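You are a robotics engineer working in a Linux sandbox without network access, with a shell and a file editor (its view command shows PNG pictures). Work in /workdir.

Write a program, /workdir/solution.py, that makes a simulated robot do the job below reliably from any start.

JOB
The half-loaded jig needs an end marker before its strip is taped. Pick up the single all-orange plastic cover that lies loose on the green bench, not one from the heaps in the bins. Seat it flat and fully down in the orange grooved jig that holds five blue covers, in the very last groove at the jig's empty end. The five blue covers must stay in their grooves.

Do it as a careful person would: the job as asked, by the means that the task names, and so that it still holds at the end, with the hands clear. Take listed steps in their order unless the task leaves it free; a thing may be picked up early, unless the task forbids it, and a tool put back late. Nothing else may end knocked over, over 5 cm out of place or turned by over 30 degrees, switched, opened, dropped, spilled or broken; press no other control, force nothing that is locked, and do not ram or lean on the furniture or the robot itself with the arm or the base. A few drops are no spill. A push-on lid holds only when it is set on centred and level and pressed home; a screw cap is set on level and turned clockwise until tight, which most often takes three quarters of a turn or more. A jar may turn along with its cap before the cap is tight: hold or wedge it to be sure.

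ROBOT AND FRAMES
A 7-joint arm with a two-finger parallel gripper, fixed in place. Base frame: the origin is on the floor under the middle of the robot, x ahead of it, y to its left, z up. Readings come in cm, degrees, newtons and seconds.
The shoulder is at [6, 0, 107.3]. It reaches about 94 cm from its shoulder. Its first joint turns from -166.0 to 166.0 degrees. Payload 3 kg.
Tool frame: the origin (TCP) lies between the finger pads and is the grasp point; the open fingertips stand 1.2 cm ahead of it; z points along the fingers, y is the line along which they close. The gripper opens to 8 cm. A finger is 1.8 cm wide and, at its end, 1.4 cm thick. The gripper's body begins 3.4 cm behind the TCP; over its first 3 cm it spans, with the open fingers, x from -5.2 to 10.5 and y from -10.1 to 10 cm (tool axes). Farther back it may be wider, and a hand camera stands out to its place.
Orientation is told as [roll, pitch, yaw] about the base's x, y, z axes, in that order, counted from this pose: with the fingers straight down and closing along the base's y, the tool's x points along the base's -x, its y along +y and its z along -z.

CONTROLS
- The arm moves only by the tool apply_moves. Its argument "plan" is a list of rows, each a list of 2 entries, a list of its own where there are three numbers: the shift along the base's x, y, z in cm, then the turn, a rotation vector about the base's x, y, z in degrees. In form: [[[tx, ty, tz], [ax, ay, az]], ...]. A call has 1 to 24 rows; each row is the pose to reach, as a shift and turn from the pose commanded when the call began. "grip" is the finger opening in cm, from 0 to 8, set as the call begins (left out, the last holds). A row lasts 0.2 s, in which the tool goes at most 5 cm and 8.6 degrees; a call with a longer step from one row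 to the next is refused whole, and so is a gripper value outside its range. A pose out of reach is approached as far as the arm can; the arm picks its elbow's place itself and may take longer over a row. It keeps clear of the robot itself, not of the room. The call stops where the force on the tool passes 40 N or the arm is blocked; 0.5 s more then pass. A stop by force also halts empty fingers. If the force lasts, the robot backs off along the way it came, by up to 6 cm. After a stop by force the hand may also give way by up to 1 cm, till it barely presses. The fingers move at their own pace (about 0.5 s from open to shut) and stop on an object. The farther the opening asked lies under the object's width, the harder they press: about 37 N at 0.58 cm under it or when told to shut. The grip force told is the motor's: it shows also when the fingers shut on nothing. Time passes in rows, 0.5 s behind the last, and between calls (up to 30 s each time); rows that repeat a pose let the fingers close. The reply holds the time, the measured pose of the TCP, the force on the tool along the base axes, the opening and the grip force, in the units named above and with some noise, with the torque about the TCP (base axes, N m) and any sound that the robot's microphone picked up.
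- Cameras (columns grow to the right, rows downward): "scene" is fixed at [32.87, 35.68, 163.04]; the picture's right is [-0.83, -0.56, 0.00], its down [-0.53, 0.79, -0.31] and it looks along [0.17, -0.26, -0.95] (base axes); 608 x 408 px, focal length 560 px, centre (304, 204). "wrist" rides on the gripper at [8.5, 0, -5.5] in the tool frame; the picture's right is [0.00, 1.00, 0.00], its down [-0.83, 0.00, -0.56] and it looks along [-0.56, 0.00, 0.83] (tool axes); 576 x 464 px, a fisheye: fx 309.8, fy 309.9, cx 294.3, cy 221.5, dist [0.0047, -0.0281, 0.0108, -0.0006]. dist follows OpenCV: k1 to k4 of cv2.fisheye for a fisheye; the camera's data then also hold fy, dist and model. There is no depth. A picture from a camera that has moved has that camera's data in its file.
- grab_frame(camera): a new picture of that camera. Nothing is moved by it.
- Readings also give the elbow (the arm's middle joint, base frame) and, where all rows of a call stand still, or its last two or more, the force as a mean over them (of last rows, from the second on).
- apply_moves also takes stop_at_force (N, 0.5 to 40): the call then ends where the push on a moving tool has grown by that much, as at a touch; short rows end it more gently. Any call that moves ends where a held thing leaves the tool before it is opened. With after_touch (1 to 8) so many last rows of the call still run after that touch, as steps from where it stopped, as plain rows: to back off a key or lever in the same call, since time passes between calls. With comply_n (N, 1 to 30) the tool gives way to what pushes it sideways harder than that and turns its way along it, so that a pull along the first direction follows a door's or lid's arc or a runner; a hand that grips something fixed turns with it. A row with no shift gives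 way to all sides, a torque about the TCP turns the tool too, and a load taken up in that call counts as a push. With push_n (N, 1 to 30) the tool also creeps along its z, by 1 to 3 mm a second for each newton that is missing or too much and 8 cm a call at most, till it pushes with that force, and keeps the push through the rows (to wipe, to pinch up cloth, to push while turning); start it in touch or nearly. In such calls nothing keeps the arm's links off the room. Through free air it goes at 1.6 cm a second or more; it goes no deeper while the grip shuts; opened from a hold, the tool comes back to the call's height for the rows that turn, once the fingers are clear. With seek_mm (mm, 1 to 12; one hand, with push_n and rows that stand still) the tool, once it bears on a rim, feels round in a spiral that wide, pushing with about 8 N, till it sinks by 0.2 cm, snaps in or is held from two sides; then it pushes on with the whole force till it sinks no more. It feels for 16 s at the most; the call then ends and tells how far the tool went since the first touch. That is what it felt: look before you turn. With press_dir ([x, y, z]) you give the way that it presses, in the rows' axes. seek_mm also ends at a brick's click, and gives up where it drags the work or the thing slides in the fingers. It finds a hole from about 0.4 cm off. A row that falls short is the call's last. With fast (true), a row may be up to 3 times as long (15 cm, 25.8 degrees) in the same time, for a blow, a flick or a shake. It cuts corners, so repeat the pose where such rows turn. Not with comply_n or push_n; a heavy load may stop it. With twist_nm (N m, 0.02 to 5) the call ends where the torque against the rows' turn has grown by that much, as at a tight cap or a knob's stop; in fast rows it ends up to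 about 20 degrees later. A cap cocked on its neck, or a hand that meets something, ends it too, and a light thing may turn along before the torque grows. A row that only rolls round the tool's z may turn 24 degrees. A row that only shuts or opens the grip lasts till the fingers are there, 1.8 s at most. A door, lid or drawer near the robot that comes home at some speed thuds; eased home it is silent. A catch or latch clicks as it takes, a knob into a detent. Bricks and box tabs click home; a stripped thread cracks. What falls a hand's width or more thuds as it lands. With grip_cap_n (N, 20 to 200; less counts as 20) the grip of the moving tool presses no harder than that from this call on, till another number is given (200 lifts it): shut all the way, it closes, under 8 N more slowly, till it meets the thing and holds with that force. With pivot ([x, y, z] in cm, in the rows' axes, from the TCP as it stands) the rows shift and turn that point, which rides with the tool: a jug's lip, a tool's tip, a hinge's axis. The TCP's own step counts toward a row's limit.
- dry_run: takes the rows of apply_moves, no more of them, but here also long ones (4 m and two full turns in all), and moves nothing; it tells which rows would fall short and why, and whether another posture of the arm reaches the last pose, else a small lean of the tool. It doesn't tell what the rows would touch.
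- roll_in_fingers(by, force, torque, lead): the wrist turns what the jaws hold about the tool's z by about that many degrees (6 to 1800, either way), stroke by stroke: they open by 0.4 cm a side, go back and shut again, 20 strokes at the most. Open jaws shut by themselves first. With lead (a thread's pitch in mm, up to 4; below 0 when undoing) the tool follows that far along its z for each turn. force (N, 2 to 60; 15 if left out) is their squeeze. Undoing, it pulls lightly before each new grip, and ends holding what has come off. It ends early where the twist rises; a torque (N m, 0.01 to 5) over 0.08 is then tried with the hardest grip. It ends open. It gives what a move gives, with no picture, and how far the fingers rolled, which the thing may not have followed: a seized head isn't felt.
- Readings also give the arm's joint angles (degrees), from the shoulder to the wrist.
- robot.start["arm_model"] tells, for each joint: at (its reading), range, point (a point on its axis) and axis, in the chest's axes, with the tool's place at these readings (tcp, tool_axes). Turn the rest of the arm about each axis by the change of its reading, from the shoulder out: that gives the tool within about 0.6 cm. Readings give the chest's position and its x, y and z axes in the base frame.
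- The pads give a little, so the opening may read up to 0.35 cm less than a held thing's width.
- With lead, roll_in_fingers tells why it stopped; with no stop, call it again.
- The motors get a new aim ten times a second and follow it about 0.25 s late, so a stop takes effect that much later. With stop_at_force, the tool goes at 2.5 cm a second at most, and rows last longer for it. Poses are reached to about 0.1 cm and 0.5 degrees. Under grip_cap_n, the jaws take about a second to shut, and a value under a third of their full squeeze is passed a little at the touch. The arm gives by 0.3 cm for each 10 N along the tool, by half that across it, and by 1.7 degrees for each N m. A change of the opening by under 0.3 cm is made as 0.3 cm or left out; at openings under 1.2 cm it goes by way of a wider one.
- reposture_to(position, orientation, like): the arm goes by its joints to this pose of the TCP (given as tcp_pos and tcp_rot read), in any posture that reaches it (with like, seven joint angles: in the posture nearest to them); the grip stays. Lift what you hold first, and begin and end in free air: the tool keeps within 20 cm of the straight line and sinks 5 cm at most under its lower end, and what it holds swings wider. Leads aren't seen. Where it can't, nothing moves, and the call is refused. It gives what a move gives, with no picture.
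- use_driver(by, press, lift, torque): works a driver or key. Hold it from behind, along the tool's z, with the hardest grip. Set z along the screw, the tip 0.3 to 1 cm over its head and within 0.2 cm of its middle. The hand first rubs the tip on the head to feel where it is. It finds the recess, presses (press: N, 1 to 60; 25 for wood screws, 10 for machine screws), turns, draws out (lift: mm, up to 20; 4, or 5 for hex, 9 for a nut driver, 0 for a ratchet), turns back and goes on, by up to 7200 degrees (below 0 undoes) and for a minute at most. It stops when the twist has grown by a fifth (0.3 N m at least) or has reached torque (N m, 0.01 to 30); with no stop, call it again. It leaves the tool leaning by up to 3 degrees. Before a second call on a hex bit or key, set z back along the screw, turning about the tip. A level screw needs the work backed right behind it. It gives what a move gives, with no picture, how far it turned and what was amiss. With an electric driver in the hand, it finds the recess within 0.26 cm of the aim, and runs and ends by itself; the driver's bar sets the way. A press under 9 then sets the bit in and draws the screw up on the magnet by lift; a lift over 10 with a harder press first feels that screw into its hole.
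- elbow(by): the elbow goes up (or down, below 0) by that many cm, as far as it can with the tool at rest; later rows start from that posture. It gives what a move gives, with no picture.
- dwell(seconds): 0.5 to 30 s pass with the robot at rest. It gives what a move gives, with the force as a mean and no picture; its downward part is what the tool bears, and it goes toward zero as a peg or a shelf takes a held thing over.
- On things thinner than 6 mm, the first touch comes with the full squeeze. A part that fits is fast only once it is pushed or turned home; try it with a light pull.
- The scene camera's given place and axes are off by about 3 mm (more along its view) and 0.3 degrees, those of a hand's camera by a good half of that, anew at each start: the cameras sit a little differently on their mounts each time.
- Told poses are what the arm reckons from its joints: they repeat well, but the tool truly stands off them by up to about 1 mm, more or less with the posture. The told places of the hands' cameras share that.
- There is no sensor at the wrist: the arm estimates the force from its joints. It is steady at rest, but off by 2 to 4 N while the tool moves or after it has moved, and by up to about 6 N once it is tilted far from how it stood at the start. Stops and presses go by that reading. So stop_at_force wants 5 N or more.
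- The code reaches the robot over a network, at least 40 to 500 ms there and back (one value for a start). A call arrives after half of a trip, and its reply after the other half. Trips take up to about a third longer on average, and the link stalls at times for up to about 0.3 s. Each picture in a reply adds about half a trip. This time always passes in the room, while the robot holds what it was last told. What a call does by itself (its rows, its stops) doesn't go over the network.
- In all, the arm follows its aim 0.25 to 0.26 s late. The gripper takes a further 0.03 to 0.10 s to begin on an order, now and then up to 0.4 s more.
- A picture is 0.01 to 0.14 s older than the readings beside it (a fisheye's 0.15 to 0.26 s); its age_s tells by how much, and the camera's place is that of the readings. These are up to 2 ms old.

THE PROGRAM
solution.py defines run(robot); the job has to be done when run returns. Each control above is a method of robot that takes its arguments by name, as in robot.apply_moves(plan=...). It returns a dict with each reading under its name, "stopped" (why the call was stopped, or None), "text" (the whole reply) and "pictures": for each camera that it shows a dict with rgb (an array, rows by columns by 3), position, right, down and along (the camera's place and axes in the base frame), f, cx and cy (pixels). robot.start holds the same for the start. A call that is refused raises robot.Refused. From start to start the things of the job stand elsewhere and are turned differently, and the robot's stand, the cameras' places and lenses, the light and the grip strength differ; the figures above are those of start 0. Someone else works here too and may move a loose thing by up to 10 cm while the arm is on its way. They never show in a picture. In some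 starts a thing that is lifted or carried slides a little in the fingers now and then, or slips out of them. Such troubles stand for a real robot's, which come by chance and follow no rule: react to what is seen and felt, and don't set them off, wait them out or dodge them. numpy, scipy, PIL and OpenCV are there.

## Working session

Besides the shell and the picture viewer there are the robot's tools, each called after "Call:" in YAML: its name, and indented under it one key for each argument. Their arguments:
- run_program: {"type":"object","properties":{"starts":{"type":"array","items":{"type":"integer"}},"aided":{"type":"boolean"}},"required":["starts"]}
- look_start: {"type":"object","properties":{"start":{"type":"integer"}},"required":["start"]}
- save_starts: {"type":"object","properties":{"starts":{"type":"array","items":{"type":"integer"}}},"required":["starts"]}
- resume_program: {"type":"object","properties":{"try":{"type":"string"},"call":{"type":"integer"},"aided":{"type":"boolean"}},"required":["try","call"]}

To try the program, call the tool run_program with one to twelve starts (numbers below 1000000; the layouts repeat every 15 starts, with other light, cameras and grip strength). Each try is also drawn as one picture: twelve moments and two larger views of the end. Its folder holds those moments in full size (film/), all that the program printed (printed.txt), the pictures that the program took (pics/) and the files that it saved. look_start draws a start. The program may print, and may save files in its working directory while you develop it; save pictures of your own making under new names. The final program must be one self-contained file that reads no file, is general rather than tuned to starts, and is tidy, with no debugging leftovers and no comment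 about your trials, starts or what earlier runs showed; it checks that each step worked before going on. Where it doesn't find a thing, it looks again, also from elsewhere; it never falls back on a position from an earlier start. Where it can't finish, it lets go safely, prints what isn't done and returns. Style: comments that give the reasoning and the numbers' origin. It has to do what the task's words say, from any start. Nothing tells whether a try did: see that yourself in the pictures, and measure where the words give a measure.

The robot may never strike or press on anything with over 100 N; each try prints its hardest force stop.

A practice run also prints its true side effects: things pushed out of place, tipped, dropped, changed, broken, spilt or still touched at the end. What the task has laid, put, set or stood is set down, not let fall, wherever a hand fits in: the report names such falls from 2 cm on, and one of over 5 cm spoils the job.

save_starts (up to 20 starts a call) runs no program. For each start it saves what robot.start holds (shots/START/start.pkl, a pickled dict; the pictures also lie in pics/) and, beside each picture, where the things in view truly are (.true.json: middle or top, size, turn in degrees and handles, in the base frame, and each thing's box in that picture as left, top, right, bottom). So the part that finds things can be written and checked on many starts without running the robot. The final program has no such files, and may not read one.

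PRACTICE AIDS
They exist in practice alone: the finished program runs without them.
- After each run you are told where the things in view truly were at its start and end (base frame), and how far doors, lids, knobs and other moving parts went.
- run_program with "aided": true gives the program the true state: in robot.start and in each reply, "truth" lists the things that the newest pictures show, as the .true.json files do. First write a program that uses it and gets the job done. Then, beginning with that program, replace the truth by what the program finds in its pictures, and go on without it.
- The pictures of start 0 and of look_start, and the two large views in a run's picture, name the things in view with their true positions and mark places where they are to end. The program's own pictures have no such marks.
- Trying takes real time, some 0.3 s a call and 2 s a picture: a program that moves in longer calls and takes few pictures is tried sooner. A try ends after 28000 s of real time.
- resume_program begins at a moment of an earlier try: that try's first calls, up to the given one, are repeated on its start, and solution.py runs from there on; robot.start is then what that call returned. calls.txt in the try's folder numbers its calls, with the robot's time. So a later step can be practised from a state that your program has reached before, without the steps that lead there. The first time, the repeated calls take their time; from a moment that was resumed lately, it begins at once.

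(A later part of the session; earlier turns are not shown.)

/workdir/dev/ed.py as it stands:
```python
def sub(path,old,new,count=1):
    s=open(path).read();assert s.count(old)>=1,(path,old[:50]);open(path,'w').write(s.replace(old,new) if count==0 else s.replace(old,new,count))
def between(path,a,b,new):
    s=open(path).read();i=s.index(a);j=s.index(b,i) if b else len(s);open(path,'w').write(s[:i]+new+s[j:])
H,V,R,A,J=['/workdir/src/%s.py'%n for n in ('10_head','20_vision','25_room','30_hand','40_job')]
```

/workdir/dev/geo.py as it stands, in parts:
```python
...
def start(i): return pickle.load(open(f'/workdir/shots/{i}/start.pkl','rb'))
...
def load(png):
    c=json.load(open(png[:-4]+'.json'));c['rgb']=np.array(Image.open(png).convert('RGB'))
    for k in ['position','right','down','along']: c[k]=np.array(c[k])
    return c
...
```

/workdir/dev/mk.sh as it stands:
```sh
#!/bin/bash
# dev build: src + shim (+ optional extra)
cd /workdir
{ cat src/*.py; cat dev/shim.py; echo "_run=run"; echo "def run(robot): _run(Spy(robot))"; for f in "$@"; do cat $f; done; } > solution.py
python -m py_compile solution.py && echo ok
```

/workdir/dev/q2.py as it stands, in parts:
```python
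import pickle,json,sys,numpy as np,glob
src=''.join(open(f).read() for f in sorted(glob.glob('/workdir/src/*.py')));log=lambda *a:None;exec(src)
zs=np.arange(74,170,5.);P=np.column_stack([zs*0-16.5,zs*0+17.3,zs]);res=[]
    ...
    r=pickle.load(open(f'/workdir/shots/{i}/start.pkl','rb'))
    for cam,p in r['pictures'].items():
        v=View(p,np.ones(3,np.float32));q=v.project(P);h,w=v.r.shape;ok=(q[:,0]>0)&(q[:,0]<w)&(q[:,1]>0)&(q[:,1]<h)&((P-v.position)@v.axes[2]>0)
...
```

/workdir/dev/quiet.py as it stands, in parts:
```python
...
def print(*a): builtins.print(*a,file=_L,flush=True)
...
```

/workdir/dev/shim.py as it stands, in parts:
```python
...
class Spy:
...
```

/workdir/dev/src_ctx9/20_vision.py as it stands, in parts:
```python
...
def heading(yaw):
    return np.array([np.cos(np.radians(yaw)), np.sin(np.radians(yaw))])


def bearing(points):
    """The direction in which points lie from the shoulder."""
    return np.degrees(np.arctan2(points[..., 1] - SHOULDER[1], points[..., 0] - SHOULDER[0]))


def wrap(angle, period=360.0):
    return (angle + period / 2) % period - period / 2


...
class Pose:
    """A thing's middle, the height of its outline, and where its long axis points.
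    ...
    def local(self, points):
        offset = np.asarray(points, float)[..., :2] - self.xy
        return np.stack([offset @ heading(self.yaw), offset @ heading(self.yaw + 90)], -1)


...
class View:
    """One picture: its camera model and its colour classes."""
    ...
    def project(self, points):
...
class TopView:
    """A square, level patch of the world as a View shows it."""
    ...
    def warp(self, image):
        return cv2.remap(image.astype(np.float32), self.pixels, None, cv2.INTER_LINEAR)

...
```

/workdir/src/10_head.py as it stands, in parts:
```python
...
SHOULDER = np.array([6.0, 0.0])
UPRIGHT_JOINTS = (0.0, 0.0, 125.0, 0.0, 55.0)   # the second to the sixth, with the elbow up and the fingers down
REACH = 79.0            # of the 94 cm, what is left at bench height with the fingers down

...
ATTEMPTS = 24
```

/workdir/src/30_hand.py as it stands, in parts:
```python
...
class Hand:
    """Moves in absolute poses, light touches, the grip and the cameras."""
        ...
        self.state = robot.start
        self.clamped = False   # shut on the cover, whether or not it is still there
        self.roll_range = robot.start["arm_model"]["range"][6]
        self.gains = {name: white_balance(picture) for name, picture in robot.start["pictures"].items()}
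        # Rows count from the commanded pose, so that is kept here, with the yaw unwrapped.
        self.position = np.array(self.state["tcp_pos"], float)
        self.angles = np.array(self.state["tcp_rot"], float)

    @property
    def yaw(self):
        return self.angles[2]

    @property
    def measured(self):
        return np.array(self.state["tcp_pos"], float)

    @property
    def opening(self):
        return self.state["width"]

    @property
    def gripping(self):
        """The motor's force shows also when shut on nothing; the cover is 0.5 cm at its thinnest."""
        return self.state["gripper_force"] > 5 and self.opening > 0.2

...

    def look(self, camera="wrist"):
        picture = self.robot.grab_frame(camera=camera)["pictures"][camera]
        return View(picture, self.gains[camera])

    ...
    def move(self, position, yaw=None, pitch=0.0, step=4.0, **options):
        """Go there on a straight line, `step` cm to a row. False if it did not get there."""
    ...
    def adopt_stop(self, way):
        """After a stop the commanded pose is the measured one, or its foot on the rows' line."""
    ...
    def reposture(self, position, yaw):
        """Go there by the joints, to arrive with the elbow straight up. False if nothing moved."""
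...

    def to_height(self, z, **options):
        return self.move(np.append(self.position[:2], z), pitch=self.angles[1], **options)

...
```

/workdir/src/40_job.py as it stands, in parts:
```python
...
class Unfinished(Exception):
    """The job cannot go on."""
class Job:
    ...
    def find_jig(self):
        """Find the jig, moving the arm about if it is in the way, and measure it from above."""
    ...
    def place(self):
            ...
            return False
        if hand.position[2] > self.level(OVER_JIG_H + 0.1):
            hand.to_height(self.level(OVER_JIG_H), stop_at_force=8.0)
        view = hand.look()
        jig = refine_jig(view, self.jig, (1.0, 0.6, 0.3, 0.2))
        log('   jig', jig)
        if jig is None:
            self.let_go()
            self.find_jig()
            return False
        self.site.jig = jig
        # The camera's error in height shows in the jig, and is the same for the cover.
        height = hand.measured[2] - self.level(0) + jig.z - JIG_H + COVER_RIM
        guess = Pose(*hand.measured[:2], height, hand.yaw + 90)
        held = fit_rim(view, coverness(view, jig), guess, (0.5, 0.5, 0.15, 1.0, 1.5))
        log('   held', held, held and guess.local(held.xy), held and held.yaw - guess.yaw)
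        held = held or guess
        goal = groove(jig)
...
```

View /workdir/dev/o.png

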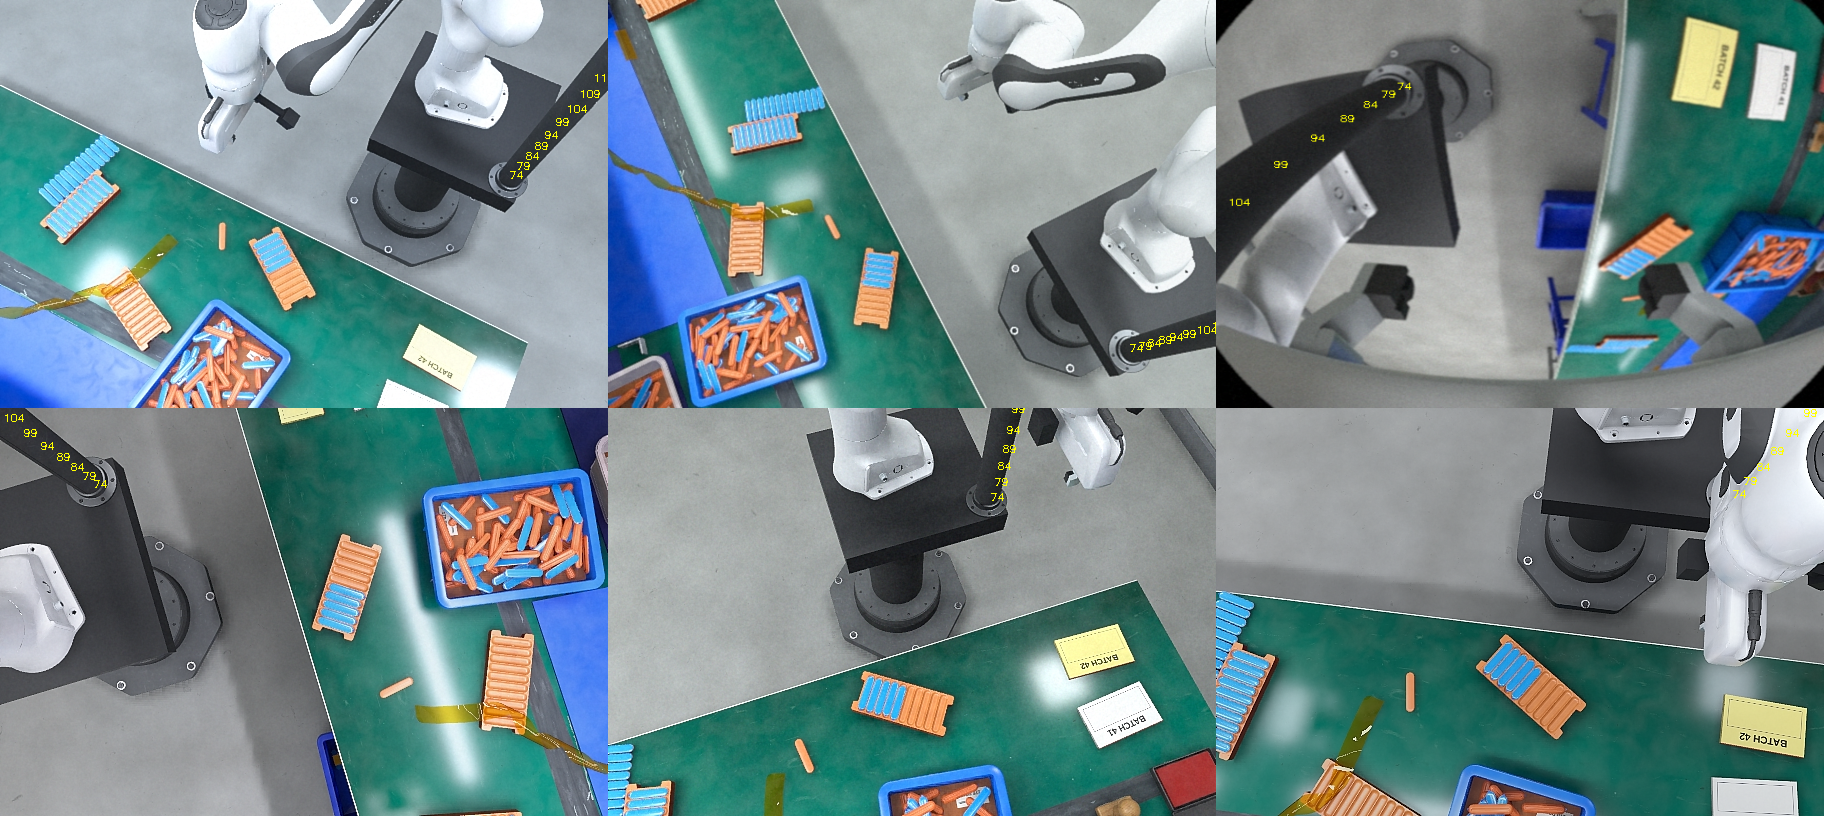

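```bash
cd /workdir; cat > dev/e16.py <<'E'
def run(robot):
    R=Spy(robot);H=Hand(R);s=robot.start
    def show(t): print(t,H.state['tcp_pos'],H.state['tcp_rot'],H.state['joint angles'],H.state['elbow'],H.state['stopped'])
    def dr(p,yaw):
        try: print('DRY',p,yaw,robot.dry_run(plan=[[(np.array(p)-H.position).tolist(),[0,0,yaw-H.yaw]]])['text'])
        except robot.Refused as e: print('DRYREF',e)
    def el(by):
        try: H.state=R.elbow(by=by);show('ELBOW');print(H.state['text'][-200:])
        except robot.Refused as e: print('ELREF',e)
    k=round(s['tcp_pos'][0],1)
    if k==-14.3:
        el(10);dr([12,61,102.2],145);H.move(H.position,45);show('YAW');el(10);dr([12,61,102.2],145)
    elif k<-15:
        H.move(np.append(SHOULDER+55*heading(bearing(H.position)),H.position[2]));show('OUT');dr([12,61,102.2],145);el(10);dr([12,61,102.2],145)
    else:
        H.move(H.position,60);show('YAW');dr([12,61,102.2],145);el(10);dr([12,61,102.2],145)
    print(H.reposture(np.array([12,61,102.2]),145.));show('REP')
E
bash dev/mk.sh dev/e16.py
```

```text
ok
```

Call:
run_program:
  starts: [63,54,91]
  aided: true

```text
start 63: the program ran to its end; ended at 5 s after 6 calls; force stops 0; side effects: none; picture: runs/057_start63/film.png
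truly, at the start (base frame, cm): filmless cover middle [28.3, 61.0, 76.2], turned -160.0 degrees; tenth groove of jig 2 top [9.1, 63.1, 77.3], turned 55.0 degrees; batch ticket pad middle [-22.0, 61.0, 76.4], turned -3.0 degrees
truly, at the end (base frame, cm): filmless cover middle [28.3, 61.0, 76.2], turned -160.0 degrees; tenth groove of jig 2 top [9.1, 63.1, 77.3], turned 55.0 degrees; batch ticket pad middle [-22.0, 61.0, 76.4], turned -3.0 degrees
ELBOW [-14.27, 35.39, 103.96] [0.0, 0.0, 0.1] [61.1, -38.8, 54.6, 144.8, 34.3, 64.6, 92.4] [-7.61, -10.8, 134.91] None
4.6, 92.4]
elbow: [-7.61, -10.8, 134.91]
out of reach, approached as far as the arm can: row 1
chest position: [0.0, 0.0, 107.28]
chest axes: [[1.0, 0.0, 0.0001], [0.0, 1.0, 0.0], [-0.0001, 0.0, 1.0]]
DRY [12, 61, 102.2] 145 would fall short: row 1 (row 1: the arm would meet the robot's body; short by 28.0 cm and 110.0 degrees; another posture of the arm reaches the last pose)
YAW [-14.24, 35.36, 103.93] [0.0, 0.2, 45.0] [62.6, -37.5, 53.4, 144.9, 33.1, 64.0, 48.4] [-6.91, -10.6, 135.41] None
ELBOW [-14.23, 35.37, 103.94] [0.0, 0.2, 44.9] [62.5, -37.5, 53.4, 144.9, 33.1, 64.0, 48.5] [-7.01, -10.6, 135.4] None
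33.1, 64.0, 48.5]
elbow: [-7.01, -10.6, 135.4]
out of reach, approached as far as the arm can: row 1
chest position: [0.01, 0.0, 107.28]
chest axes: [[1.0, 0.0, 0.0], [0.0, 1.0, 0.0], [0.0, 0.0, 1.0]]
DRY [12, 61, 102.2] 145 would fall short: row 1 (row 1: the arm would meet the robot's body; short by 27.5 cm and 75.0 degrees; another posture of the arm reaches the last pose)
False
REP [-14.23, 35.37, 103.94] [0.0, 0.2, 44.9] [62.5, -37.5, 53.4, 144.9, 33.1, 64.0, 48.5] [-7.01, -10.6, 135.4] None

start 54: the program ran to its end; ended at 3 s after 5 calls; force stops 0; side effects: none; picture: runs/057_start54/film.png
truly, at the start (base frame, cm): filmless cover middle [33.2, 57.5, 76.2], turned 100.0 degrees; tenth groove of jig 2 top [9.1, 58.1, 77.3], turned 55.0 degrees; batch ticket pad middle [-22.0, 56.0, 76.4], turned -3.0 degrees
truly, at the end (base frame, cm): filmless cover middle [33.2, 57.5, 76.2], turned 100.0 degrees; tenth groove of jig 2 top [9.1, 58.1, 77.3], turned 55.0 degrees; batch ticket pad middle [-22.0, 56.0, 76.4], turned -3.0 degrees; batch ticket pad middle [-21.0, 68.0, 76.4], turned 4.0 degrees
OUT [-23.64, 46.32, 108.39] [-0.1, -0.1, 0.0] [21.7, -52.7, 79.2, 112.7, 51.6, 84.6, 87.3] [-19.49, -1.4, 127.7] None
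DRY [12, 61, 102.2] 145 would fall short: row 1 (row 1: the arm would meet the robot's body; short by 19.6 cm and 73.0 degrees; another posture of the arm reaches the last pose)
ELBOW [-23.64, 46.34, 108.47] [0.0, 0.0, -0.1] [21.7, -52.7, 79.1, 112.7, 51.6, 84.6, 87.3] [-19.49, -1.4, 127.7] None
51.6, 84.6, 87.3]
elbow: [-19.49, -1.4, 127.7]
out of reach, approached as far as the arm can: row 1
chest position: [0.01, 0.0, 107.31]
chest axes: [[1.0, 0.0, 0.0], [0.0, 1.0, 0.0], [0.0, 0.0, 1.0]]
DRY [12, 61, 102.2] 145 would fall short: row 1 (row 1: the arm would meet the robot's body; short by 19.6 cm and 73.0 degrees; another posture of the arm reaches the last pose)
False
REP [-23.64, 46.34, 108.47] [0.0, 0.0, -0.1] [21.7, -52.7, 79.1, 112.7, 51.6, 84.6, 87.3] [-19.49, -1.4, 127.7] None

start 91: the program ran to its end; ended at 4 s after 5 calls; force stops 0; side effects: none; picture: runs/057_start91/film.png
truly, at the start (base frame, cm): filmless cover middle [41.1, 65.8, 76.2], turned 140.0 degrees; tenth groove of jig 2 top [19.1, 68.1, 77.3], turned 55.0 degrees; batch ticket pad middle [-12.0, 66.0, 76.4], turned -3.0 degrees
truly, at the end (base frame, cm): filmless cover middle [41.1, 65.8, 76.2], turned 140.0 degrees; tenth groove of jig 2 top [19.1, 68.1, 77.3], turned 55.0 degrees; batch ticket pad middle [-12.0, 66.0, 76.4], turned -3.0 degrees
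YAW [-13.35, 37.08, 109.35] [0.1, 0.2, 59.9] [55.0, -42.0, 53.0, 137.6, 34.0, 74.1, 29.2] [-9.41, -10.51, 134.1] None
DRY [12, 61, 102.2] 145 would fall short: row 1 (row 1: the arm would meet the robot's body; short by 27.1 cm and 65.0 degrees; another posture of the arm reaches the last pose)
ELBOW [-13.36, 37.08, 109.35] [0.1, 0.2, 59.8] [55.0, -42.1, 53.1, 137.6, 34.0, 74.1, 29.3] [-9.41, -10.51, 134.1] None
4.0, 74.1, 29.3]
elbow: [-9.41, -10.51, 134.1]
out of reach, approached as far as the arm can: row 1
chest position: [0.0, 0.01, 107.29]
chest axes: [[1.0, 0.0, 0.0], [0.0, 1.0, 0.0], [0.0, 0.0, 1.0]]
DRY [12, 61, 102.2] 145 would fall short: row 1 (row 1: the arm would meet the robot's body; short by 27.1 cm and 65.0 degrees; another posture of the arm reaches the last pose)
False
REP [-13.36, 37.08, 109.35] [0.1, 0.2, 59.8] [55.0, -42.1, 53.1, 137.6, 34.0, 74.1, 29.3] [-9.41, -10.51, 134.1] None
```

```bash
cd /workdir; cat > dev/e16.py <<'E'
def run(robot):
    R=Spy(robot);H=Hand(R);s=robot.start
    def show(t): print(t,H.state['tcp_pos'],H.state['tcp_rot'],H.state['joint angles'],H.state['elbow'],H.state['stopped'])
    if s['tcp_pos'][0]>0:
        H.move(np.array([35,40,115.]),100);show('a')
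        H.move(np.array([35,40,115.]),200);show('a')
        for p in (-30,-60,-85):
            H.move(H.position,200,p);show('b');H.look()
    else:
        for z in (115,125,135,145,155):
            for back in (0,8,16):
                p0=H.position;u=heading(bearing(p0))
                a=np.append(p0[:2]-back*u,z);b=np.array([12,45,z]);c=np.array([12,61,102])
                print(z,back,robot.dry_run(plan=[[(q-p0).tolist(),[0,0,y]] for q,y in ((a,45),(b,45),(c,45))])['text'][:230])
E
bash dev/mk.sh dev/e16.py
```

```text
ok
```

Call:
run_program:
  starts: [63,117]
  aided: true

```text
start 63: the program ran to its end; ended at 4 s after 15 calls; force stops 0; side effects: none; picture: runs/058_start63/film.png
truly, at the start (base frame, cm): filmless cover middle [28.3, 61.0, 76.2], turned -160.0 degrees; tenth groove of jig 2 top [9.1, 63.1, 77.3], turned 55.0 degrees; batch ticket pad middle [-22.0, 61.0, 76.4], turned -3.0 degrees
truly, at the end (base frame, cm): filmless cover middle [28.3, 61.0, 76.2], turned -160.0 degrees; tenth groove of jig 2 top [9.1, 63.1, 77.3], turned 55.0 degrees; batch ticket pad middle [-22.0, 61.0, 76.4], turned -3.0 degrees
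115 0 would fall short: row 2, 3 (row 2: the arm would meet the robot's body; short by 21.0 cm and 0.0 degrees; another posture of the arm reaches the last pose)
115 8 would fall short: row 1, 2, 3 (row 1: the arm would meet the robot's body; short by 10.2 cm and 34.0 degrees; another posture of the arm reaches the last pose)
115 16 would fall short: row 1, 2, 3 (row 1: the arm would meet the robot's body; short by 16.9 cm and 40.0 degrees; another posture of the arm reaches the last pose)
125 0 would fall short: row 1, 2, 3 (row 1: the arm would meet the robot's body; short by 2.2 cm and 5.0 degrees; another posture of the arm reaches the last pose)
125 8 would fall short: row 1, 2, 3 (row 1: the arm would meet the robot's body; short by 16.9 cm and 34.0 degrees; another posture of the arm reaches the last pose)
125 16 would fall short: row 1, 2, 3 (row 1: the arm would meet the robot's body; short by 23.0 cm and 40.0 degrees; another posture of the arm reaches the last pose)
135 0 would fall short: row 1, 2, 3 (row 1: the arm would meet the robot's body; short by 12.2 cm and 18.0 degrees; another posture of the arm reaches the last pose)
135 8 would fall short: row 1, 2, 3 (row 1: the arm would meet the robot's body; short by 23.8 cm and 33.0 degrees; another posture of the arm reaches the last pose)
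135 16 would fall short: row 1, 2, 3 (row 1: the arm would meet the robot's body; short by 30.4 cm and 40.0 degrees; another posture of the arm reaches the last pose)
145 0 would fall short: row 1, 2, 3 (row 1: the arm would meet the robot's body; short by 22.2 cm and 24.0 degrees; another posture of the arm reaches the last pose)
145 8 would fall short: row 1, 2, 3 (row 1: the arm would meet the robot's body; short by 28.9 cm and 31.0 degrees; another posture of the arm reaches the last pose)
145 16 would fall short: row 1, 2, 3 (row 1: the arm would meet the robot's body; short by 38.4 cm and 39.0 degrees; another posture of the arm reaches the last pose)
155 0 would fall short: row 1, 2, 3 (row 1: the arm would meet the robot's body; short by 32.2 cm and 29.0 degrees; another posture of the arm reaches the last pose)
155 8 would fall short: row 1, 2, 3 (row 1: the arm would meet the robot's body; short by 36.1 cm and 32.0 degrees; another posture of the arm reaches the last pose)
155 16 would fall short: row 1, 2, 3 (row 1: the arm would meet the robot's body; short by 46.6 cm and 39.0 degrees; another posture of the arm reaches the last pose)

start 117: the program ran to its end; ended at 13 s after 8 calls; force stops 0; side effects: none; picture: runs/058_start117/film.png
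truly, at the start (base frame, cm): filmless cover middle [34.4, 58.8, 76.2], turned -61.0 degrees; tenth groove of jig 2 top [14.1, 63.1, 77.3], turned 55.0 degrees; plastic cover middle [25.1, 55.7, 77.6], turned 55.0 degrees; plastic cover middle [23.9, 56.5, 77.6], turned 55.0 degrees; plastic cover middle [22.7, 57.3, 77.6], turned 55.0 degrees; plastic cover middle [21.3, 58.0, 77.6], turned 55.0 degrees; plastic cover middle [20.3, 59.1, 77.6], turned 55.0 degrees; grooved jig number 2 middle [19.6, 59.3, 76.8], turned 55.0 degrees; plastic cover middle [23.1, 77.4, 84.2], turned 8.0 degrees; plastic cover middle [21.7, 75.6, 82.2], turned -173.0 degrees; plastic cover middle [24.3, 76.9, 81.9], turned -96.0 degrees; plastic cover middle [21.3, 76.5, 82.6], turned 137.0 degrees; plastic cover middle [25.2, 78.3, 82.9], turned -128.0 degrees; plastic cover middle [22.4, 77.9, 83.2], turned -66.0 degrees; plastic cover middle [21.8, 78.4, 83.7], turned -95.0 degrees; plastic cover middle [24.3, 78.8, 82.5], turned -159.0 degrees
truly, at the end (base frame, cm): filmless cover middle [34.4, 58.8, 76.2], turned -61.0 degrees; tenth groove of jig 2 top [14.1, 63.1, 77.3], turned 55.0 degrees; plastic cover middle [25.1, 55.7, 77.6], turned 55.0 degrees; plastic cover middle [23.9, 56.5, 77.6], turned 55.0 degrees; plastic cover middle [22.7, 57.3, 77.6], turned 55.0 degrees; plastic cover middle [21.3, 58.0, 77.6], turned 55.0 degrees; plastic cover middle [20.3, 59.1, 77.6], turned 55.0 degrees
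a [35.04, 39.99, 114.98] [-0.3, -0.1, 100.1] [59.1, -12.1, -4.6, 120.4, -1.2, 71.4, -45.2] [7.29, 0.91, 139.9] None
a [35.0, 40.0, 114.97] [0.2, 0.2, -160.1] [69.5, -12.3, -14.1, 120.2, -3.4, 71.7, -143.2] [8.29, 0.3, 139.9] None
b [34.99, 40.01, 114.99] [-0.2, -29.9, -159.7] [65.9, 5.5, -18.9, 98.6, 15.1, 103.0, -153.7] [12.82, 8.81, 137.99] None
b [35.04, 39.99, 115.0] [-0.3, -59.8, -159.8] [59.2, 25.6, -21.4, 78.3, 31.1, 134.3, -155.4] [19.11, 16.1, 132.48] None
b [35.03, 39.99, 115.0] [-1.1, -84.7, -158.7] [51.3, 38.8, -17.2, 68.8, 46.3, 154.3, -146.3] [24.11, 18.72, 126.99] None
```

```bash
cd /workdir/dev; cat > q3.py <<'E'
import pickle,json,sys,numpy as np,glob
src=''.join(open(f).read() for f in sorted(glob.glob('/workdir/src/*.py')));log=lambda *a:None;exec(src)
zs=np.arange(70,200,10.);P=np.column_stack([zs*0-16.5,zs*0+17.3,zs]);ims=[]
for f in sorted(glob.glob('/workdir/runs/058_start117/f*.pkl')):
    p=pickle.load(open(f,'rb'))['pictures']['wrist'];v=View(p,np.ones(3,np.float32));im=v.rgb[...,::-1].astype(np.uint8).copy()
    for a,b in zip(v.project(P),zs): cv2.putText(im,'-%d'%b,tuple(a.astype(int).tolist()),0,.35,(0,255,255),1)
    ims.append(cv2.resize(im,(576,464)))
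cv2.imwrite('o.png',np.hstack(ims))
E
python q3.py
```

```text
(no output)
```

View /workdir/dev/o.png

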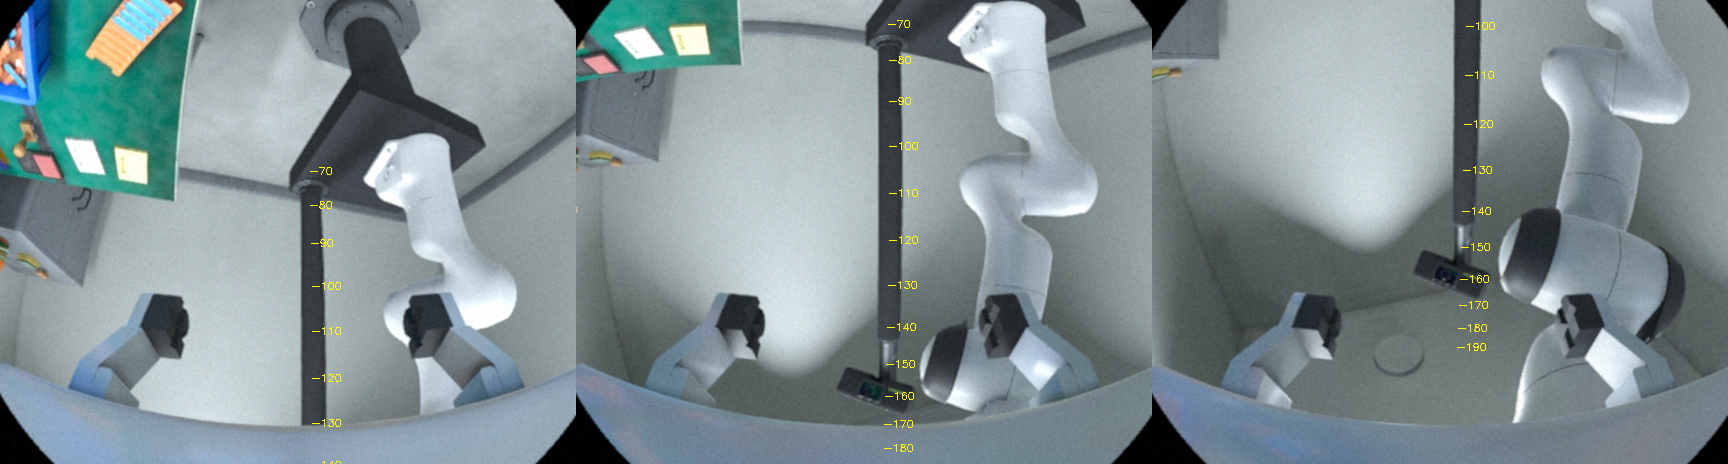

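```bash
cd /workdir/dev; cat > q4.py <<'E'
import pickle,json,sys,numpy as np,glob
src=''.join(open(f).read() for f in sorted(glob.glob('/workdir/src/*.py')));log=lambda *a:None;exec(src)
ims=[]
for f,cam in (('/workdir/shots/91/start.pkl','scene'),('/workdir/shots/63/start.pkl','wrist'),(sorted(glob.glob('/workdir/runs/058_start117/f*.pkl'))[0],'wrist')):
    p=pickle.load(open(f,'rb'))['pictures'][cam];v=View(p,np.ones(3,np.float32));t=TopView(v,[-30,0],0,150,.5)
    im=np.dstack([t.warp(c) for c in cv2.split(v.rgb)])[...,::-1].astype(np.uint8).copy()
    for x in range(-150,101,50):
        for y in range(-100,101,50): cv2.putText(im,'+%d,%d'%(x,y),tuple(((np.array([x,y])-t.corner)/t.cell).astype(int).tolist()),0,.35,(0,255,255),1)
    ims.append(im)
cv2.imwrite('o.png',np.hstack(ims))
E
python q4.py
```

```text
(no output)
```

View /workdir/dev/o.png

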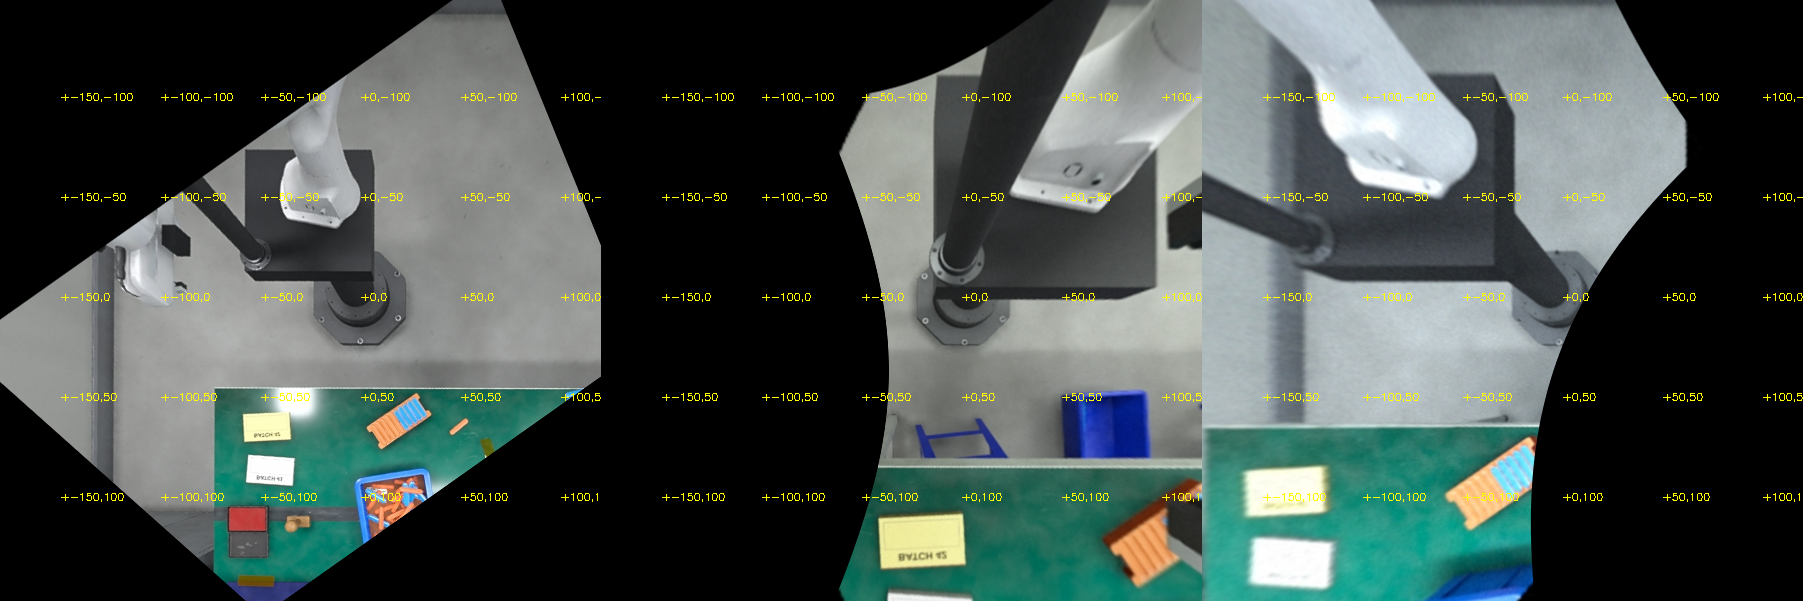

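```bash
cd /workdir; cat > dev/e16.py <<'E'
def run(robot):
    R=Spy(robot);H=Hand(R);s=robot.start
    def show(t): print(t,H.state['tcp_pos'],[round(a) for a in H.state['tcp_rot']],[round(a) for a in H.state['joint angles']],H.state['elbow'],H.state['stopped'] or '')
    def pol(b,r,z): return np.append(SHOULDER+r*heading(b),z)
    def rp(p,yaw,like):
        try:
            H.state=R.reposture_to(position=list(map(float,p)),orientation=[0,0,float(wrap(yaw))],like=like);H.adopt_stop(np.zeros(3));show('RP');return True
        except robot.Refused as e: print('REF',np.round(p),e);return False
    k=round(s['tcp_pos'][0],1);z=H.position[2]
    goal=np.array([12,61,102.2]);G=[84,20,0,100,0,60,-61]
    if k==-14.3:
        for b in (135,150,165,180):
            show(H.move(pol(b,45,z),b-60))
        if rp(goal,145,G): return
        for r,zz in ((35,115),(25,128),(15,138)):
            show(H.move(pol(180,r,zz)))
            if rp(goal,145,G): return
            if rp(pol(80,r,zz),80,[80,-50,0,120,0,90,0]): break
        rp(goal,145,G)
    elif k<-15:
        for b in (140,160,180):
            show(H.move(pol(b,45,z),b-60))
        for b,r,zz in ((180,28,125),(180,12,140),(130,12,140),(80,12,140),(60,28,128)):
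            show(H.move(pol(b,r,zz),b-60))
        rp(goal,145,G)
    else:
        for p in (pol(170,45,110),pol(180,30,120),pol(180,12,140),pol(80,12,140),pol(60,28,128)):
            b=float(bearing(p));rp(p,b,[min(b,160),-30,b-min(b,160),130,0,70,0])
        rp(goal,145,G)
E
bash dev/mk.sh dev/e16.py
```

```text
ok
```

Call:
run_program:
  starts: [63,54,91]
  aided: true

```text
start 63: the program ran to its end; ended at 17 s after 9 calls; force stops 0; side effects: none; picture: runs/059_start63/film.png
truly, at the start (base frame, cm): filmless cover middle [28.3, 61.0, 76.2], turned -160.0 degrees; tenth groove of jig 2 top [9.1, 63.1, 77.3], turned 55.0 degrees; batch ticket pad middle [-22.0, 61.0, 76.4], turned -3.0 degrees
truly, at the end (base frame, cm): filmless cover middle [28.3, 61.0, 76.2], turned -160.0 degrees; tenth groove of jig 2 top [9.1, 63.1, 77.3], turned 55.0 degrees; plastic cover middle [15.3, 59.1, 77.6], turned 55.0 degrees; plastic cover middle [18.1, 77.4, 84.2], turned 8.0 degrees; plastic cover middle [16.3, 58.0, 77.6], turned 55.0 degrees; plastic cover middle [16.7, 75.6, 82.2], turned -173.0 degrees; plastic cover middle [16.3, 76.5, 82.6], turned 137.0 degrees; plastic cover middle [17.7, 57.3, 77.6], turned 55.0 degrees; plastic cover middle [10.8, 76.6, 81.9], turned -176.0 degrees; grooved jig number 2 middle [14.6, 59.3, 76.8], turned 55.0 degrees; plastic cover middle [16.8, 78.4, 83.7], turned -95.0 degrees; plastic cover middle [17.4, 77.9, 83.2], turned -66.0 degrees; plastic cover middle [18.9, 56.5, 77.6], turned 55.0 degrees; plastic cover middle [20.1, 55.7, 77.6], turned 55.0 degrees; plastic cover middle [19.3, 76.9, 81.9], turned -96.0 degrees; plastic cover middle [8.9, 79.0, 82.4], turned 31.0 degrees
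True [-25.84, 31.77, 103.94] [0, 0, 75] [70, -31, 61, 138, 31, 62, 36] [-5.32, -9.7, 136.41] 
True [-32.99, 22.42, 103.98] [0, 0, 90] [81, -34, 64, 138, 34, 64, 34] [-3.52, -13.59, 135.41] 
True [-37.49, 11.64, 103.95] [0, 0, 105] [93, -38, 66, 137, 38, 66, 31] [-0.59, -17.31, 134.18] 
True [-39.01, -0.03, 103.96] [0, 0, 120] [106, -41, 67, 137, 41, 68, 29] [3.82, -19.6, 133.31] 
REF [ 12.  61. 102.] it found no way there; nothing moved
True [-29.0, -0.02, 114.99] [0, 0, 120] [121, -57, 42, 140, 34, 88, 26] [13.0, -22.62, 129.81] 
REF [ 12.  61. 102.] it found no way there; nothing moved
RP [12.09, 34.5, 115.01] [0, 0, 80] [59, -40, 17, 142, 11, 77, -11] [-3.5, -10.98, 136.61] 
RP [11.98, 61.04, 102.19] [0, 0, 145] [82, 14, 3, 108, -1, 59, -60] [7.9, 15.5, 136.0]

start 54: the program ran to its end; ended at 19 s after 9 calls; force stops 0; side effects: none; picture: runs/059_start54/film.png
truly, at the start (base frame, cm): filmless cover middle [33.2, 57.5, 76.2], turned 100.0 degrees; tenth groove of jig 2 top [9.1, 58.1, 77.3], turned 55.0 degrees; batch ticket pad middle [-22.0, 56.0, 76.4], turned -3.0 degrees
truly, at the end (base frame, cm): filmless cover middle [33.2, 57.5, 76.2], turned 100.0 degrees; tenth groove of jig 2 top [9.1, 58.1, 77.3], turned 55.0 degrees; plastic cover middle [18.1, 72.4, 84.2], turned 8.0 degrees; plastic cover middle [16.7, 70.6, 82.2], turned -173.0 degrees; plastic cover middle [16.3, 71.5, 82.6], turned 137.0 degrees; plastic cover middle [16.8, 73.4, 83.7], turned -95.0 degrees; plastic cover middle [10.8, 71.6, 81.9], turned -176.0 degrees; plastic cover middle [17.4, 72.9, 83.2], turned -66.0 degrees; plastic cover middle [8.9, 74.0, 82.4], turned 31.0 degrees; plastic cover middle [15.7, 73.8, 82.4], turned 148.0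 degrees; plastic cover middle [18.3, 74.2, 83.1], turned -68.0 degrees; plastic cover middle [19.3, 71.9, 81.9], turned -96.0 degrees; plastic cover middle [20.2, 73.3, 82.9], turned -128.0 degrees; plastic cover middle [19.3, 73.8, 82.5], turned -159.0 degrees; plastic cover middle [14.8, 75.8, 82.7], turned -61.0 degrees; plastic cover middle [8.4, 75.3, 81.9], turned 124.0 degrees
True [-28.45, 28.96, 108.43] [0, 0, 80] [48, -74, 64, 129, 61, 98, 12] [-19.1, -16.8, 119.61] 
True [-36.28, 15.42, 108.43] [0, 0, 100] [66, -78, 63, 129, 64, 102, 11] [-13.19, -24.52, 117.2] 
True [-39.02, 0.04, 108.44] [0, 0, 120] [83, -83, 62, 129, 66, 106, 10] [-4.8, -29.8, 114.99] 
True [-21.95, 0.0, 125.05] [0, 0, 120] [92, -79, 33, 129, 39, 121, 2] [2.59, -29.81, 120.2] 
True [-5.93, -0.0, 139.99] [0, 0, 120] [98, -67, 12, 108, 16, 137, -6] [7.8, -25.89, 127.18] 
True [-1.7, 9.15, 139.99] [0, 0, 71] [75, -62, 10, 110, 12, 132, 17] [-1.61, -23.0, 129.19] 
False [-1.71, 9.14, 139.99] [0, 0, 71] [75, -62, 10, 110, 12, 132, 17] [-1.61, -23.0, 129.19] 
False [-1.71, 9.14, 139.99] [0, 0, 71] [75, -62, 10, 110, 12, 132, 17] [-1.61, -23.0, 129.19] 
RP [11.98, 61.04, 102.21] [0, 0, 145] [82, 14, 3, 108, -1, 58, -60] [7.79, 15.38, 136.0]

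start 91: the program ran to its end; ended at 15 s after 6 calls; force stops 0; side effects: none; picture: runs/059_start91/film.png
truly, at the start (base frame, cm): filmless cover middle [41.1, 65.8, 76.2], turned 140.0 degrees; tenth groove of jig 2 top [19.1, 68.1, 77.3], turned 55.0 degrees; batch ticket pad middle [-12.0, 66.0, 76.4], turned -3.0 degrees
truly, at the end (base frame, cm): filmless cover middle [41.1, 65.8, 76.2], turned 140.0 degrees; tenth groove of jig 2 top [19.1, 68.1, 77.3], turned 55.0 degrees; plastic cover middle [25.3, 64.1, 77.6], turned 55.0 degrees; plastic cover middle [26.3, 63.0, 77.6], turned 55.0 degrees; grooved jig number 2 middle [24.6, 64.3, 76.8], turned 55.0 degrees; plastic cover middle [27.7, 62.3, 77.6], turned 55.0 degrees; plastic cover middle [28.9, 61.5, 77.6], turned 55.0 degrees; plastic cover middle [20.8, 81.6, 81.9], turned -176.0 degrees; plastic cover middle [30.1, 60.7, 77.6], turned 55.0 degrees; plastic cover middle [18.9, 84.0, 82.4], turned 31.0 degrees; plastic cover middle [26.7, 80.6, 82.2], turned -173.0 degrees; plastic cover middle [26.3, 81.5, 82.6], turned 137.0 degrees; plastic cover middle [18.4, 85.3, 81.9], turned 124.0 degrees; plastic cover middle [28.1, 82.4, 84.2], turned 8.0 degrees; plastic cover middle [26.8, 83.4, 83.7], turned -95.0 degrees; plastic cover middle [27.4, 82.9, 83.2], turned -66.0 degrees
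RP [-38.32, 7.81, 109.98] [0, 0, 170] [156, -19, 13, 134, 5, 64, -4] [7.49, -2.71, 139.81] 
RP [-24.0, -0.02, 119.99] [0, 0, -180] [128, -60, 31, 139, 27, 96, -33] [17.12, -21.49, 129.19] 
RP [-6.02, -0.0, 140.02] [0, 0, -180] [130, -62, 9, 110, 10, 131, -38] [20.5, -19.09, 129.5] 
RP [8.13, 11.8, 140.0] [0, 0, 80] [78, -58, 0, 111, 1, 127, -2] [1.09, -21.89, 131.0] 
RP [20.07, 24.23, 127.94] [0, 0, 60] [59, -47, 1, 128, 1, 99, -1] [-3.2, -14.8, 134.88] 
RP [11.95, 61.02, 102.13] [0, 0, 145] [81, 14, 4, 108, -1, 58, -60] [7.89, 15.41, 135.99]
```

```bash
cd /workdir/dev; cat > e.py <<'E'
from ed import *
sub(H,'''REACH = 79.0 ''','''MAST = np.array([-16.5, 17.3])   # on the robot's own stand, and too tall to pass over
# From behind the mast as (bearing, reach, z): back off, fold up, and pass between it and the shoulder.
PAST_MAST = ((170, 45, 110), (178, 25, 125), (178, 12, 140), (80, 12, 140), (70, 35, 120))
REACH = 79.0 ''')
sub(A,'''    def look(self''','''    @property
    def behind_mast(self):
        """Whether the forearm is hooked round the mast. On the near side it passes 8 cm off at least."""
        elbow = np.array(self.state["elbow"][:2], float)
        dx, dy = self.measured[:2] - elbow
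        along, left = Pose(*elbow, 0, np.degrees(np.arctan2(dy, dx))).local(MAST)
        return along > 0 and left < 8.0

    def look(self''')
sub(A,'''    def to_height''','''    def pass_mast(self):
        """Bring the arm from behind the mast to the front. False if it is still hooked."""
        for aim, reach, z in PAST_MAST:   # where one is refused, the arm may still find a way to the next
            self.reposture(np.append(SHOULDER + reach * heading(aim), z), aim)
        return not self.behind_mast

    def to_height''')
sub(J,'''        self.find_jig()
        for _ in range(ATTEMPTS):''','''        if self.hand.behind_mast and not self.hand.pass_mast():
            raise Unfinished("the arm is caught behind its stand's mast")
        self.find_jig()
        for _ in range(ATTEMPTS):''')
E
python e.py; cat > q5.py <<'E'
import pickle,json,sys,numpy as np,glob
src=''.join(open(f).read() for f in sorted(glob.glob('/workdir/src/*.py')));log=lambda *a:None;exec(src)
o=[]
for f in glob.glob('/workdir/shots/*/start.pkl'):
    r=pickle.load(open(f,'rb'));e=np.array(r['elbow'][:2]);dx,dy=np.array(r['tcp_pos'][:2])-e
    a,l=Pose(*e,0,np.degrees(np.arctan2(dy,dx))).local(MAST)
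    if a>0: o.append((round(l,1),round(a),f.split('/')[3],r['tcp_pos'],round(r['joint angles'][2])))
print(len(o));print('\n'.join(map(str,sorted(o)[:14])))
E
python q5.py; cd ..; bash dev/mk.sh
```

```text
71
(np.float64(3.1), 31, '54', [-15.75, 33.95, 108.45], 52)
(np.float64(3.4), 29, '63', [-14.27, 35.39, 103.96], 60)
(np.float64(4.5), 28, '91', [-13.37, 37.07, 109.35], 54)
(np.float64(10.8), 13, '84', [-22.38, 51.32, 103.57], -9)
(np.float64(12.0), 19, '111', [-16.12, 45.76, 102.69], 32)
(np.float64(12.3), 19, '87', [-11.75, 45.41, 103.04], 45)
(np.float64(12.3), 21, '115', [-13.06, 45.44, 106.54], 33)
(np.float64(12.9), 20, '74', [-11.99, 46.77, 108.69], 35)
(np.float64(12.9), 23, '37', [-11.79, 40.04, 99.33], 11)
(np.float64(13.1), 23, '28', [-11.71, 41.07, 101.12], 12)
(np.float64(13.3), 20, '43', [-12.31, 46.94, 108.13], 28)
(np.float64(13.4), 17, '66', [-13.24, 48.59, 104.39], 53)
(np.float64(13.4), 17, '73', [-10.58, 48.1, 103.71], 57)
(np.float64(13.4), 19, '96', [-6.48, 43.06, 99.4], 46)
ok
```

Call:
run_program:
  starts: [63,54,91]
  aided: true

```text
start 63: the program ran to its end; ended at 129 s after 80 calls; force stops 0; side effects: none; picture: runs/060_start63/film.png
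truly, at the start (base frame, cm): filmless cover middle [28.3, 61.0, 76.2], turned -160.0 degrees; tenth groove of jig 2 top [9.1, 63.1, 77.3], turned 55.0 degrees; batch ticket pad middle [-22.0, 61.0, 76.4], turned -3.0 degrees
truly, at the end (base frame, cm): filmless cover middle [9.1, 63.2, 77.6], turned -124.0 degrees; tenth groove of jig 2 top [9.1, 63.1, 77.3], turned 55.0 degrees; plastic cover middle [15.3, 59.1, 77.6], turned 55.0 degrees; plastic cover middle [18.1, 77.4, 84.2], turned 8.0 degrees; plastic cover middle [16.3, 58.0, 77.6], turned 55.0 degrees; plastic cover middle [16.7, 75.6, 82.2], turned -173.0 degrees; plastic cover middle [16.3, 76.5, 82.6], turned 137.0 degrees; plastic cover middle [17.7, 57.3, 77.6], turned 55.0 degrees; plastic cover middle [10.8, 76.6, 81.9], turned -176.0 degrees; grooved jig number 2 middle [14.6, 59.4, 76.8], turned 55.0 degrees; plastic cover middle [16.8, 78.4, 83.7], turned -95.0 degrees; plastic cover middle [17.4, 77.9, 83.2], turned -66.0 degrees; plastic cover middle [18.9, 56.5, 77.6], turned 55.0 degrees; plastic cover middle [20.1, 55.7, 77.6], turned 55.0 degrees; plastic cover middle [19.3, 76.9, 81.9], turned -96.0 degrees; plastic cover middle [8.9, 79.0, 82.4], turned 31.0 degrees
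Done: the orange cover is seated in the last groove, the five blue ones are in theirs.

start 54: the program ran to its end; ended at 208 s after 133 calls; force stops 1, the hardest at 40 N; side effects: none; picture: runs/060_start54/film.png
truly, at the start (base frame, cm): filmless cover middle [33.2, 57.5, 76.2], turned 100.0 degrees; tenth groove of jig 2 top [9.1, 58.1, 77.3], turned 55.0 degrees; batch ticket pad middle [-22.0, 56.0, 76.4], turned -3.0 degrees
truly, at the end (base frame, cm): filmless cover middle [9.1, 58.2, 77.6], turned 55.0 degrees; tenth groove of jig 2 top [9.1, 58.1, 77.3], turned 56.0 degrees; plastic cover middle [15.3, 54.1, 77.6], turned 56.0 degrees; plastic cover middle [18.1, 72.4, 84.2], turned 8.0 degrees; plastic cover middle [16.3, 53.0, 77.6], turned 56.0 degrees; plastic cover middle [16.7, 70.6, 82.2], turned -173.0 degrees; plastic cover middle [16.3, 71.5, 82.6], turned 137.0 degrees; plastic cover middle [17.6, 52.3, 77.6], turned 56.0 degrees; plastic cover middle [10.8, 71.6, 81.9], turned -176.0 degrees; grooved jig number 2 middle [14.5, 54.3, 76.8], turned 56.0 degrees; plastic cover middle [16.8, 73.4, 83.7], turned -95.0 degrees; plastic cover middle [17.4, 72.9, 83.2], turned -66.0 degrees; plastic cover middle [18.9, 51.5, 77.6], turned 56.0 degrees; plastic cover middle [20.1, 50.6, 77.6], turned 56.0 degrees; plastic cover middle [19.3, 71.9, 81.9], turned -96.0 degrees; plastic cover middle [8.9, 74.0, 82.4], turned 31.0 degrees
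Done: the orange cover is seated in the last groove, the five blue ones are in theirs.

start 91: the program ran to its end; ended at 101 s after 61 calls; force stops 0; side effects: none; picture: runs/060_start91/film.png
truly, at the start (base frame, cm): filmless cover middle [41.1, 65.8, 76.2], turned 140.0 degrees; tenth groove of jig 2 top [19.1, 68.1, 77.3], turned 55.0 degrees; batch ticket pad middle [-12.0, 66.0, 76.4], turned -3.0 degrees
truly, at the end (base frame, cm): filmless cover middle [19.0, 68.1, 77.6], turned -124.0 degrees; tenth groove of jig 2 top [19.1, 68.1, 77.3], turned 55.0 degrees; plastic cover middle [25.3, 64.1, 77.6], turned 55.0 degrees; plastic cover middle [26.3, 63.0, 77.6], turned 55.0 degrees; plastic cover middle [28.1, 82.4, 84.2], turned 8.0 degrees; plastic cover middle [26.7, 80.6, 82.2], turned -173.0 degrees; plastic cover middle [27.7, 62.3, 77.6], turned 55.0 degrees; plastic cover middle [26.3, 81.5, 82.6], turned 137.0 degrees; grooved jig number 2 middle [24.6, 64.4, 76.8], turned 55.0 degrees; plastic cover middle [20.8, 81.6, 81.9], turned -176.0 degrees; plastic cover middle [28.9, 61.5, 77.6], turned 55.0 degrees; plastic cover middle [26.8, 83.4, 83.7], turned -95.0 degrees; plastic cover middle [27.4, 82.9, 83.2], turned -66.0 degrees; plastic cover middle [30.1, 60.7, 77.6], turned 55.0 degrees; plastic cover middle [29.3, 81.9, 81.9], turned -96.0 degrees; plastic cover middle [18.9, 84.0, 82.4], turned 31.0 degrees
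Done: the orange cover is seated in the last groove, the five blue ones are in theirs.
```

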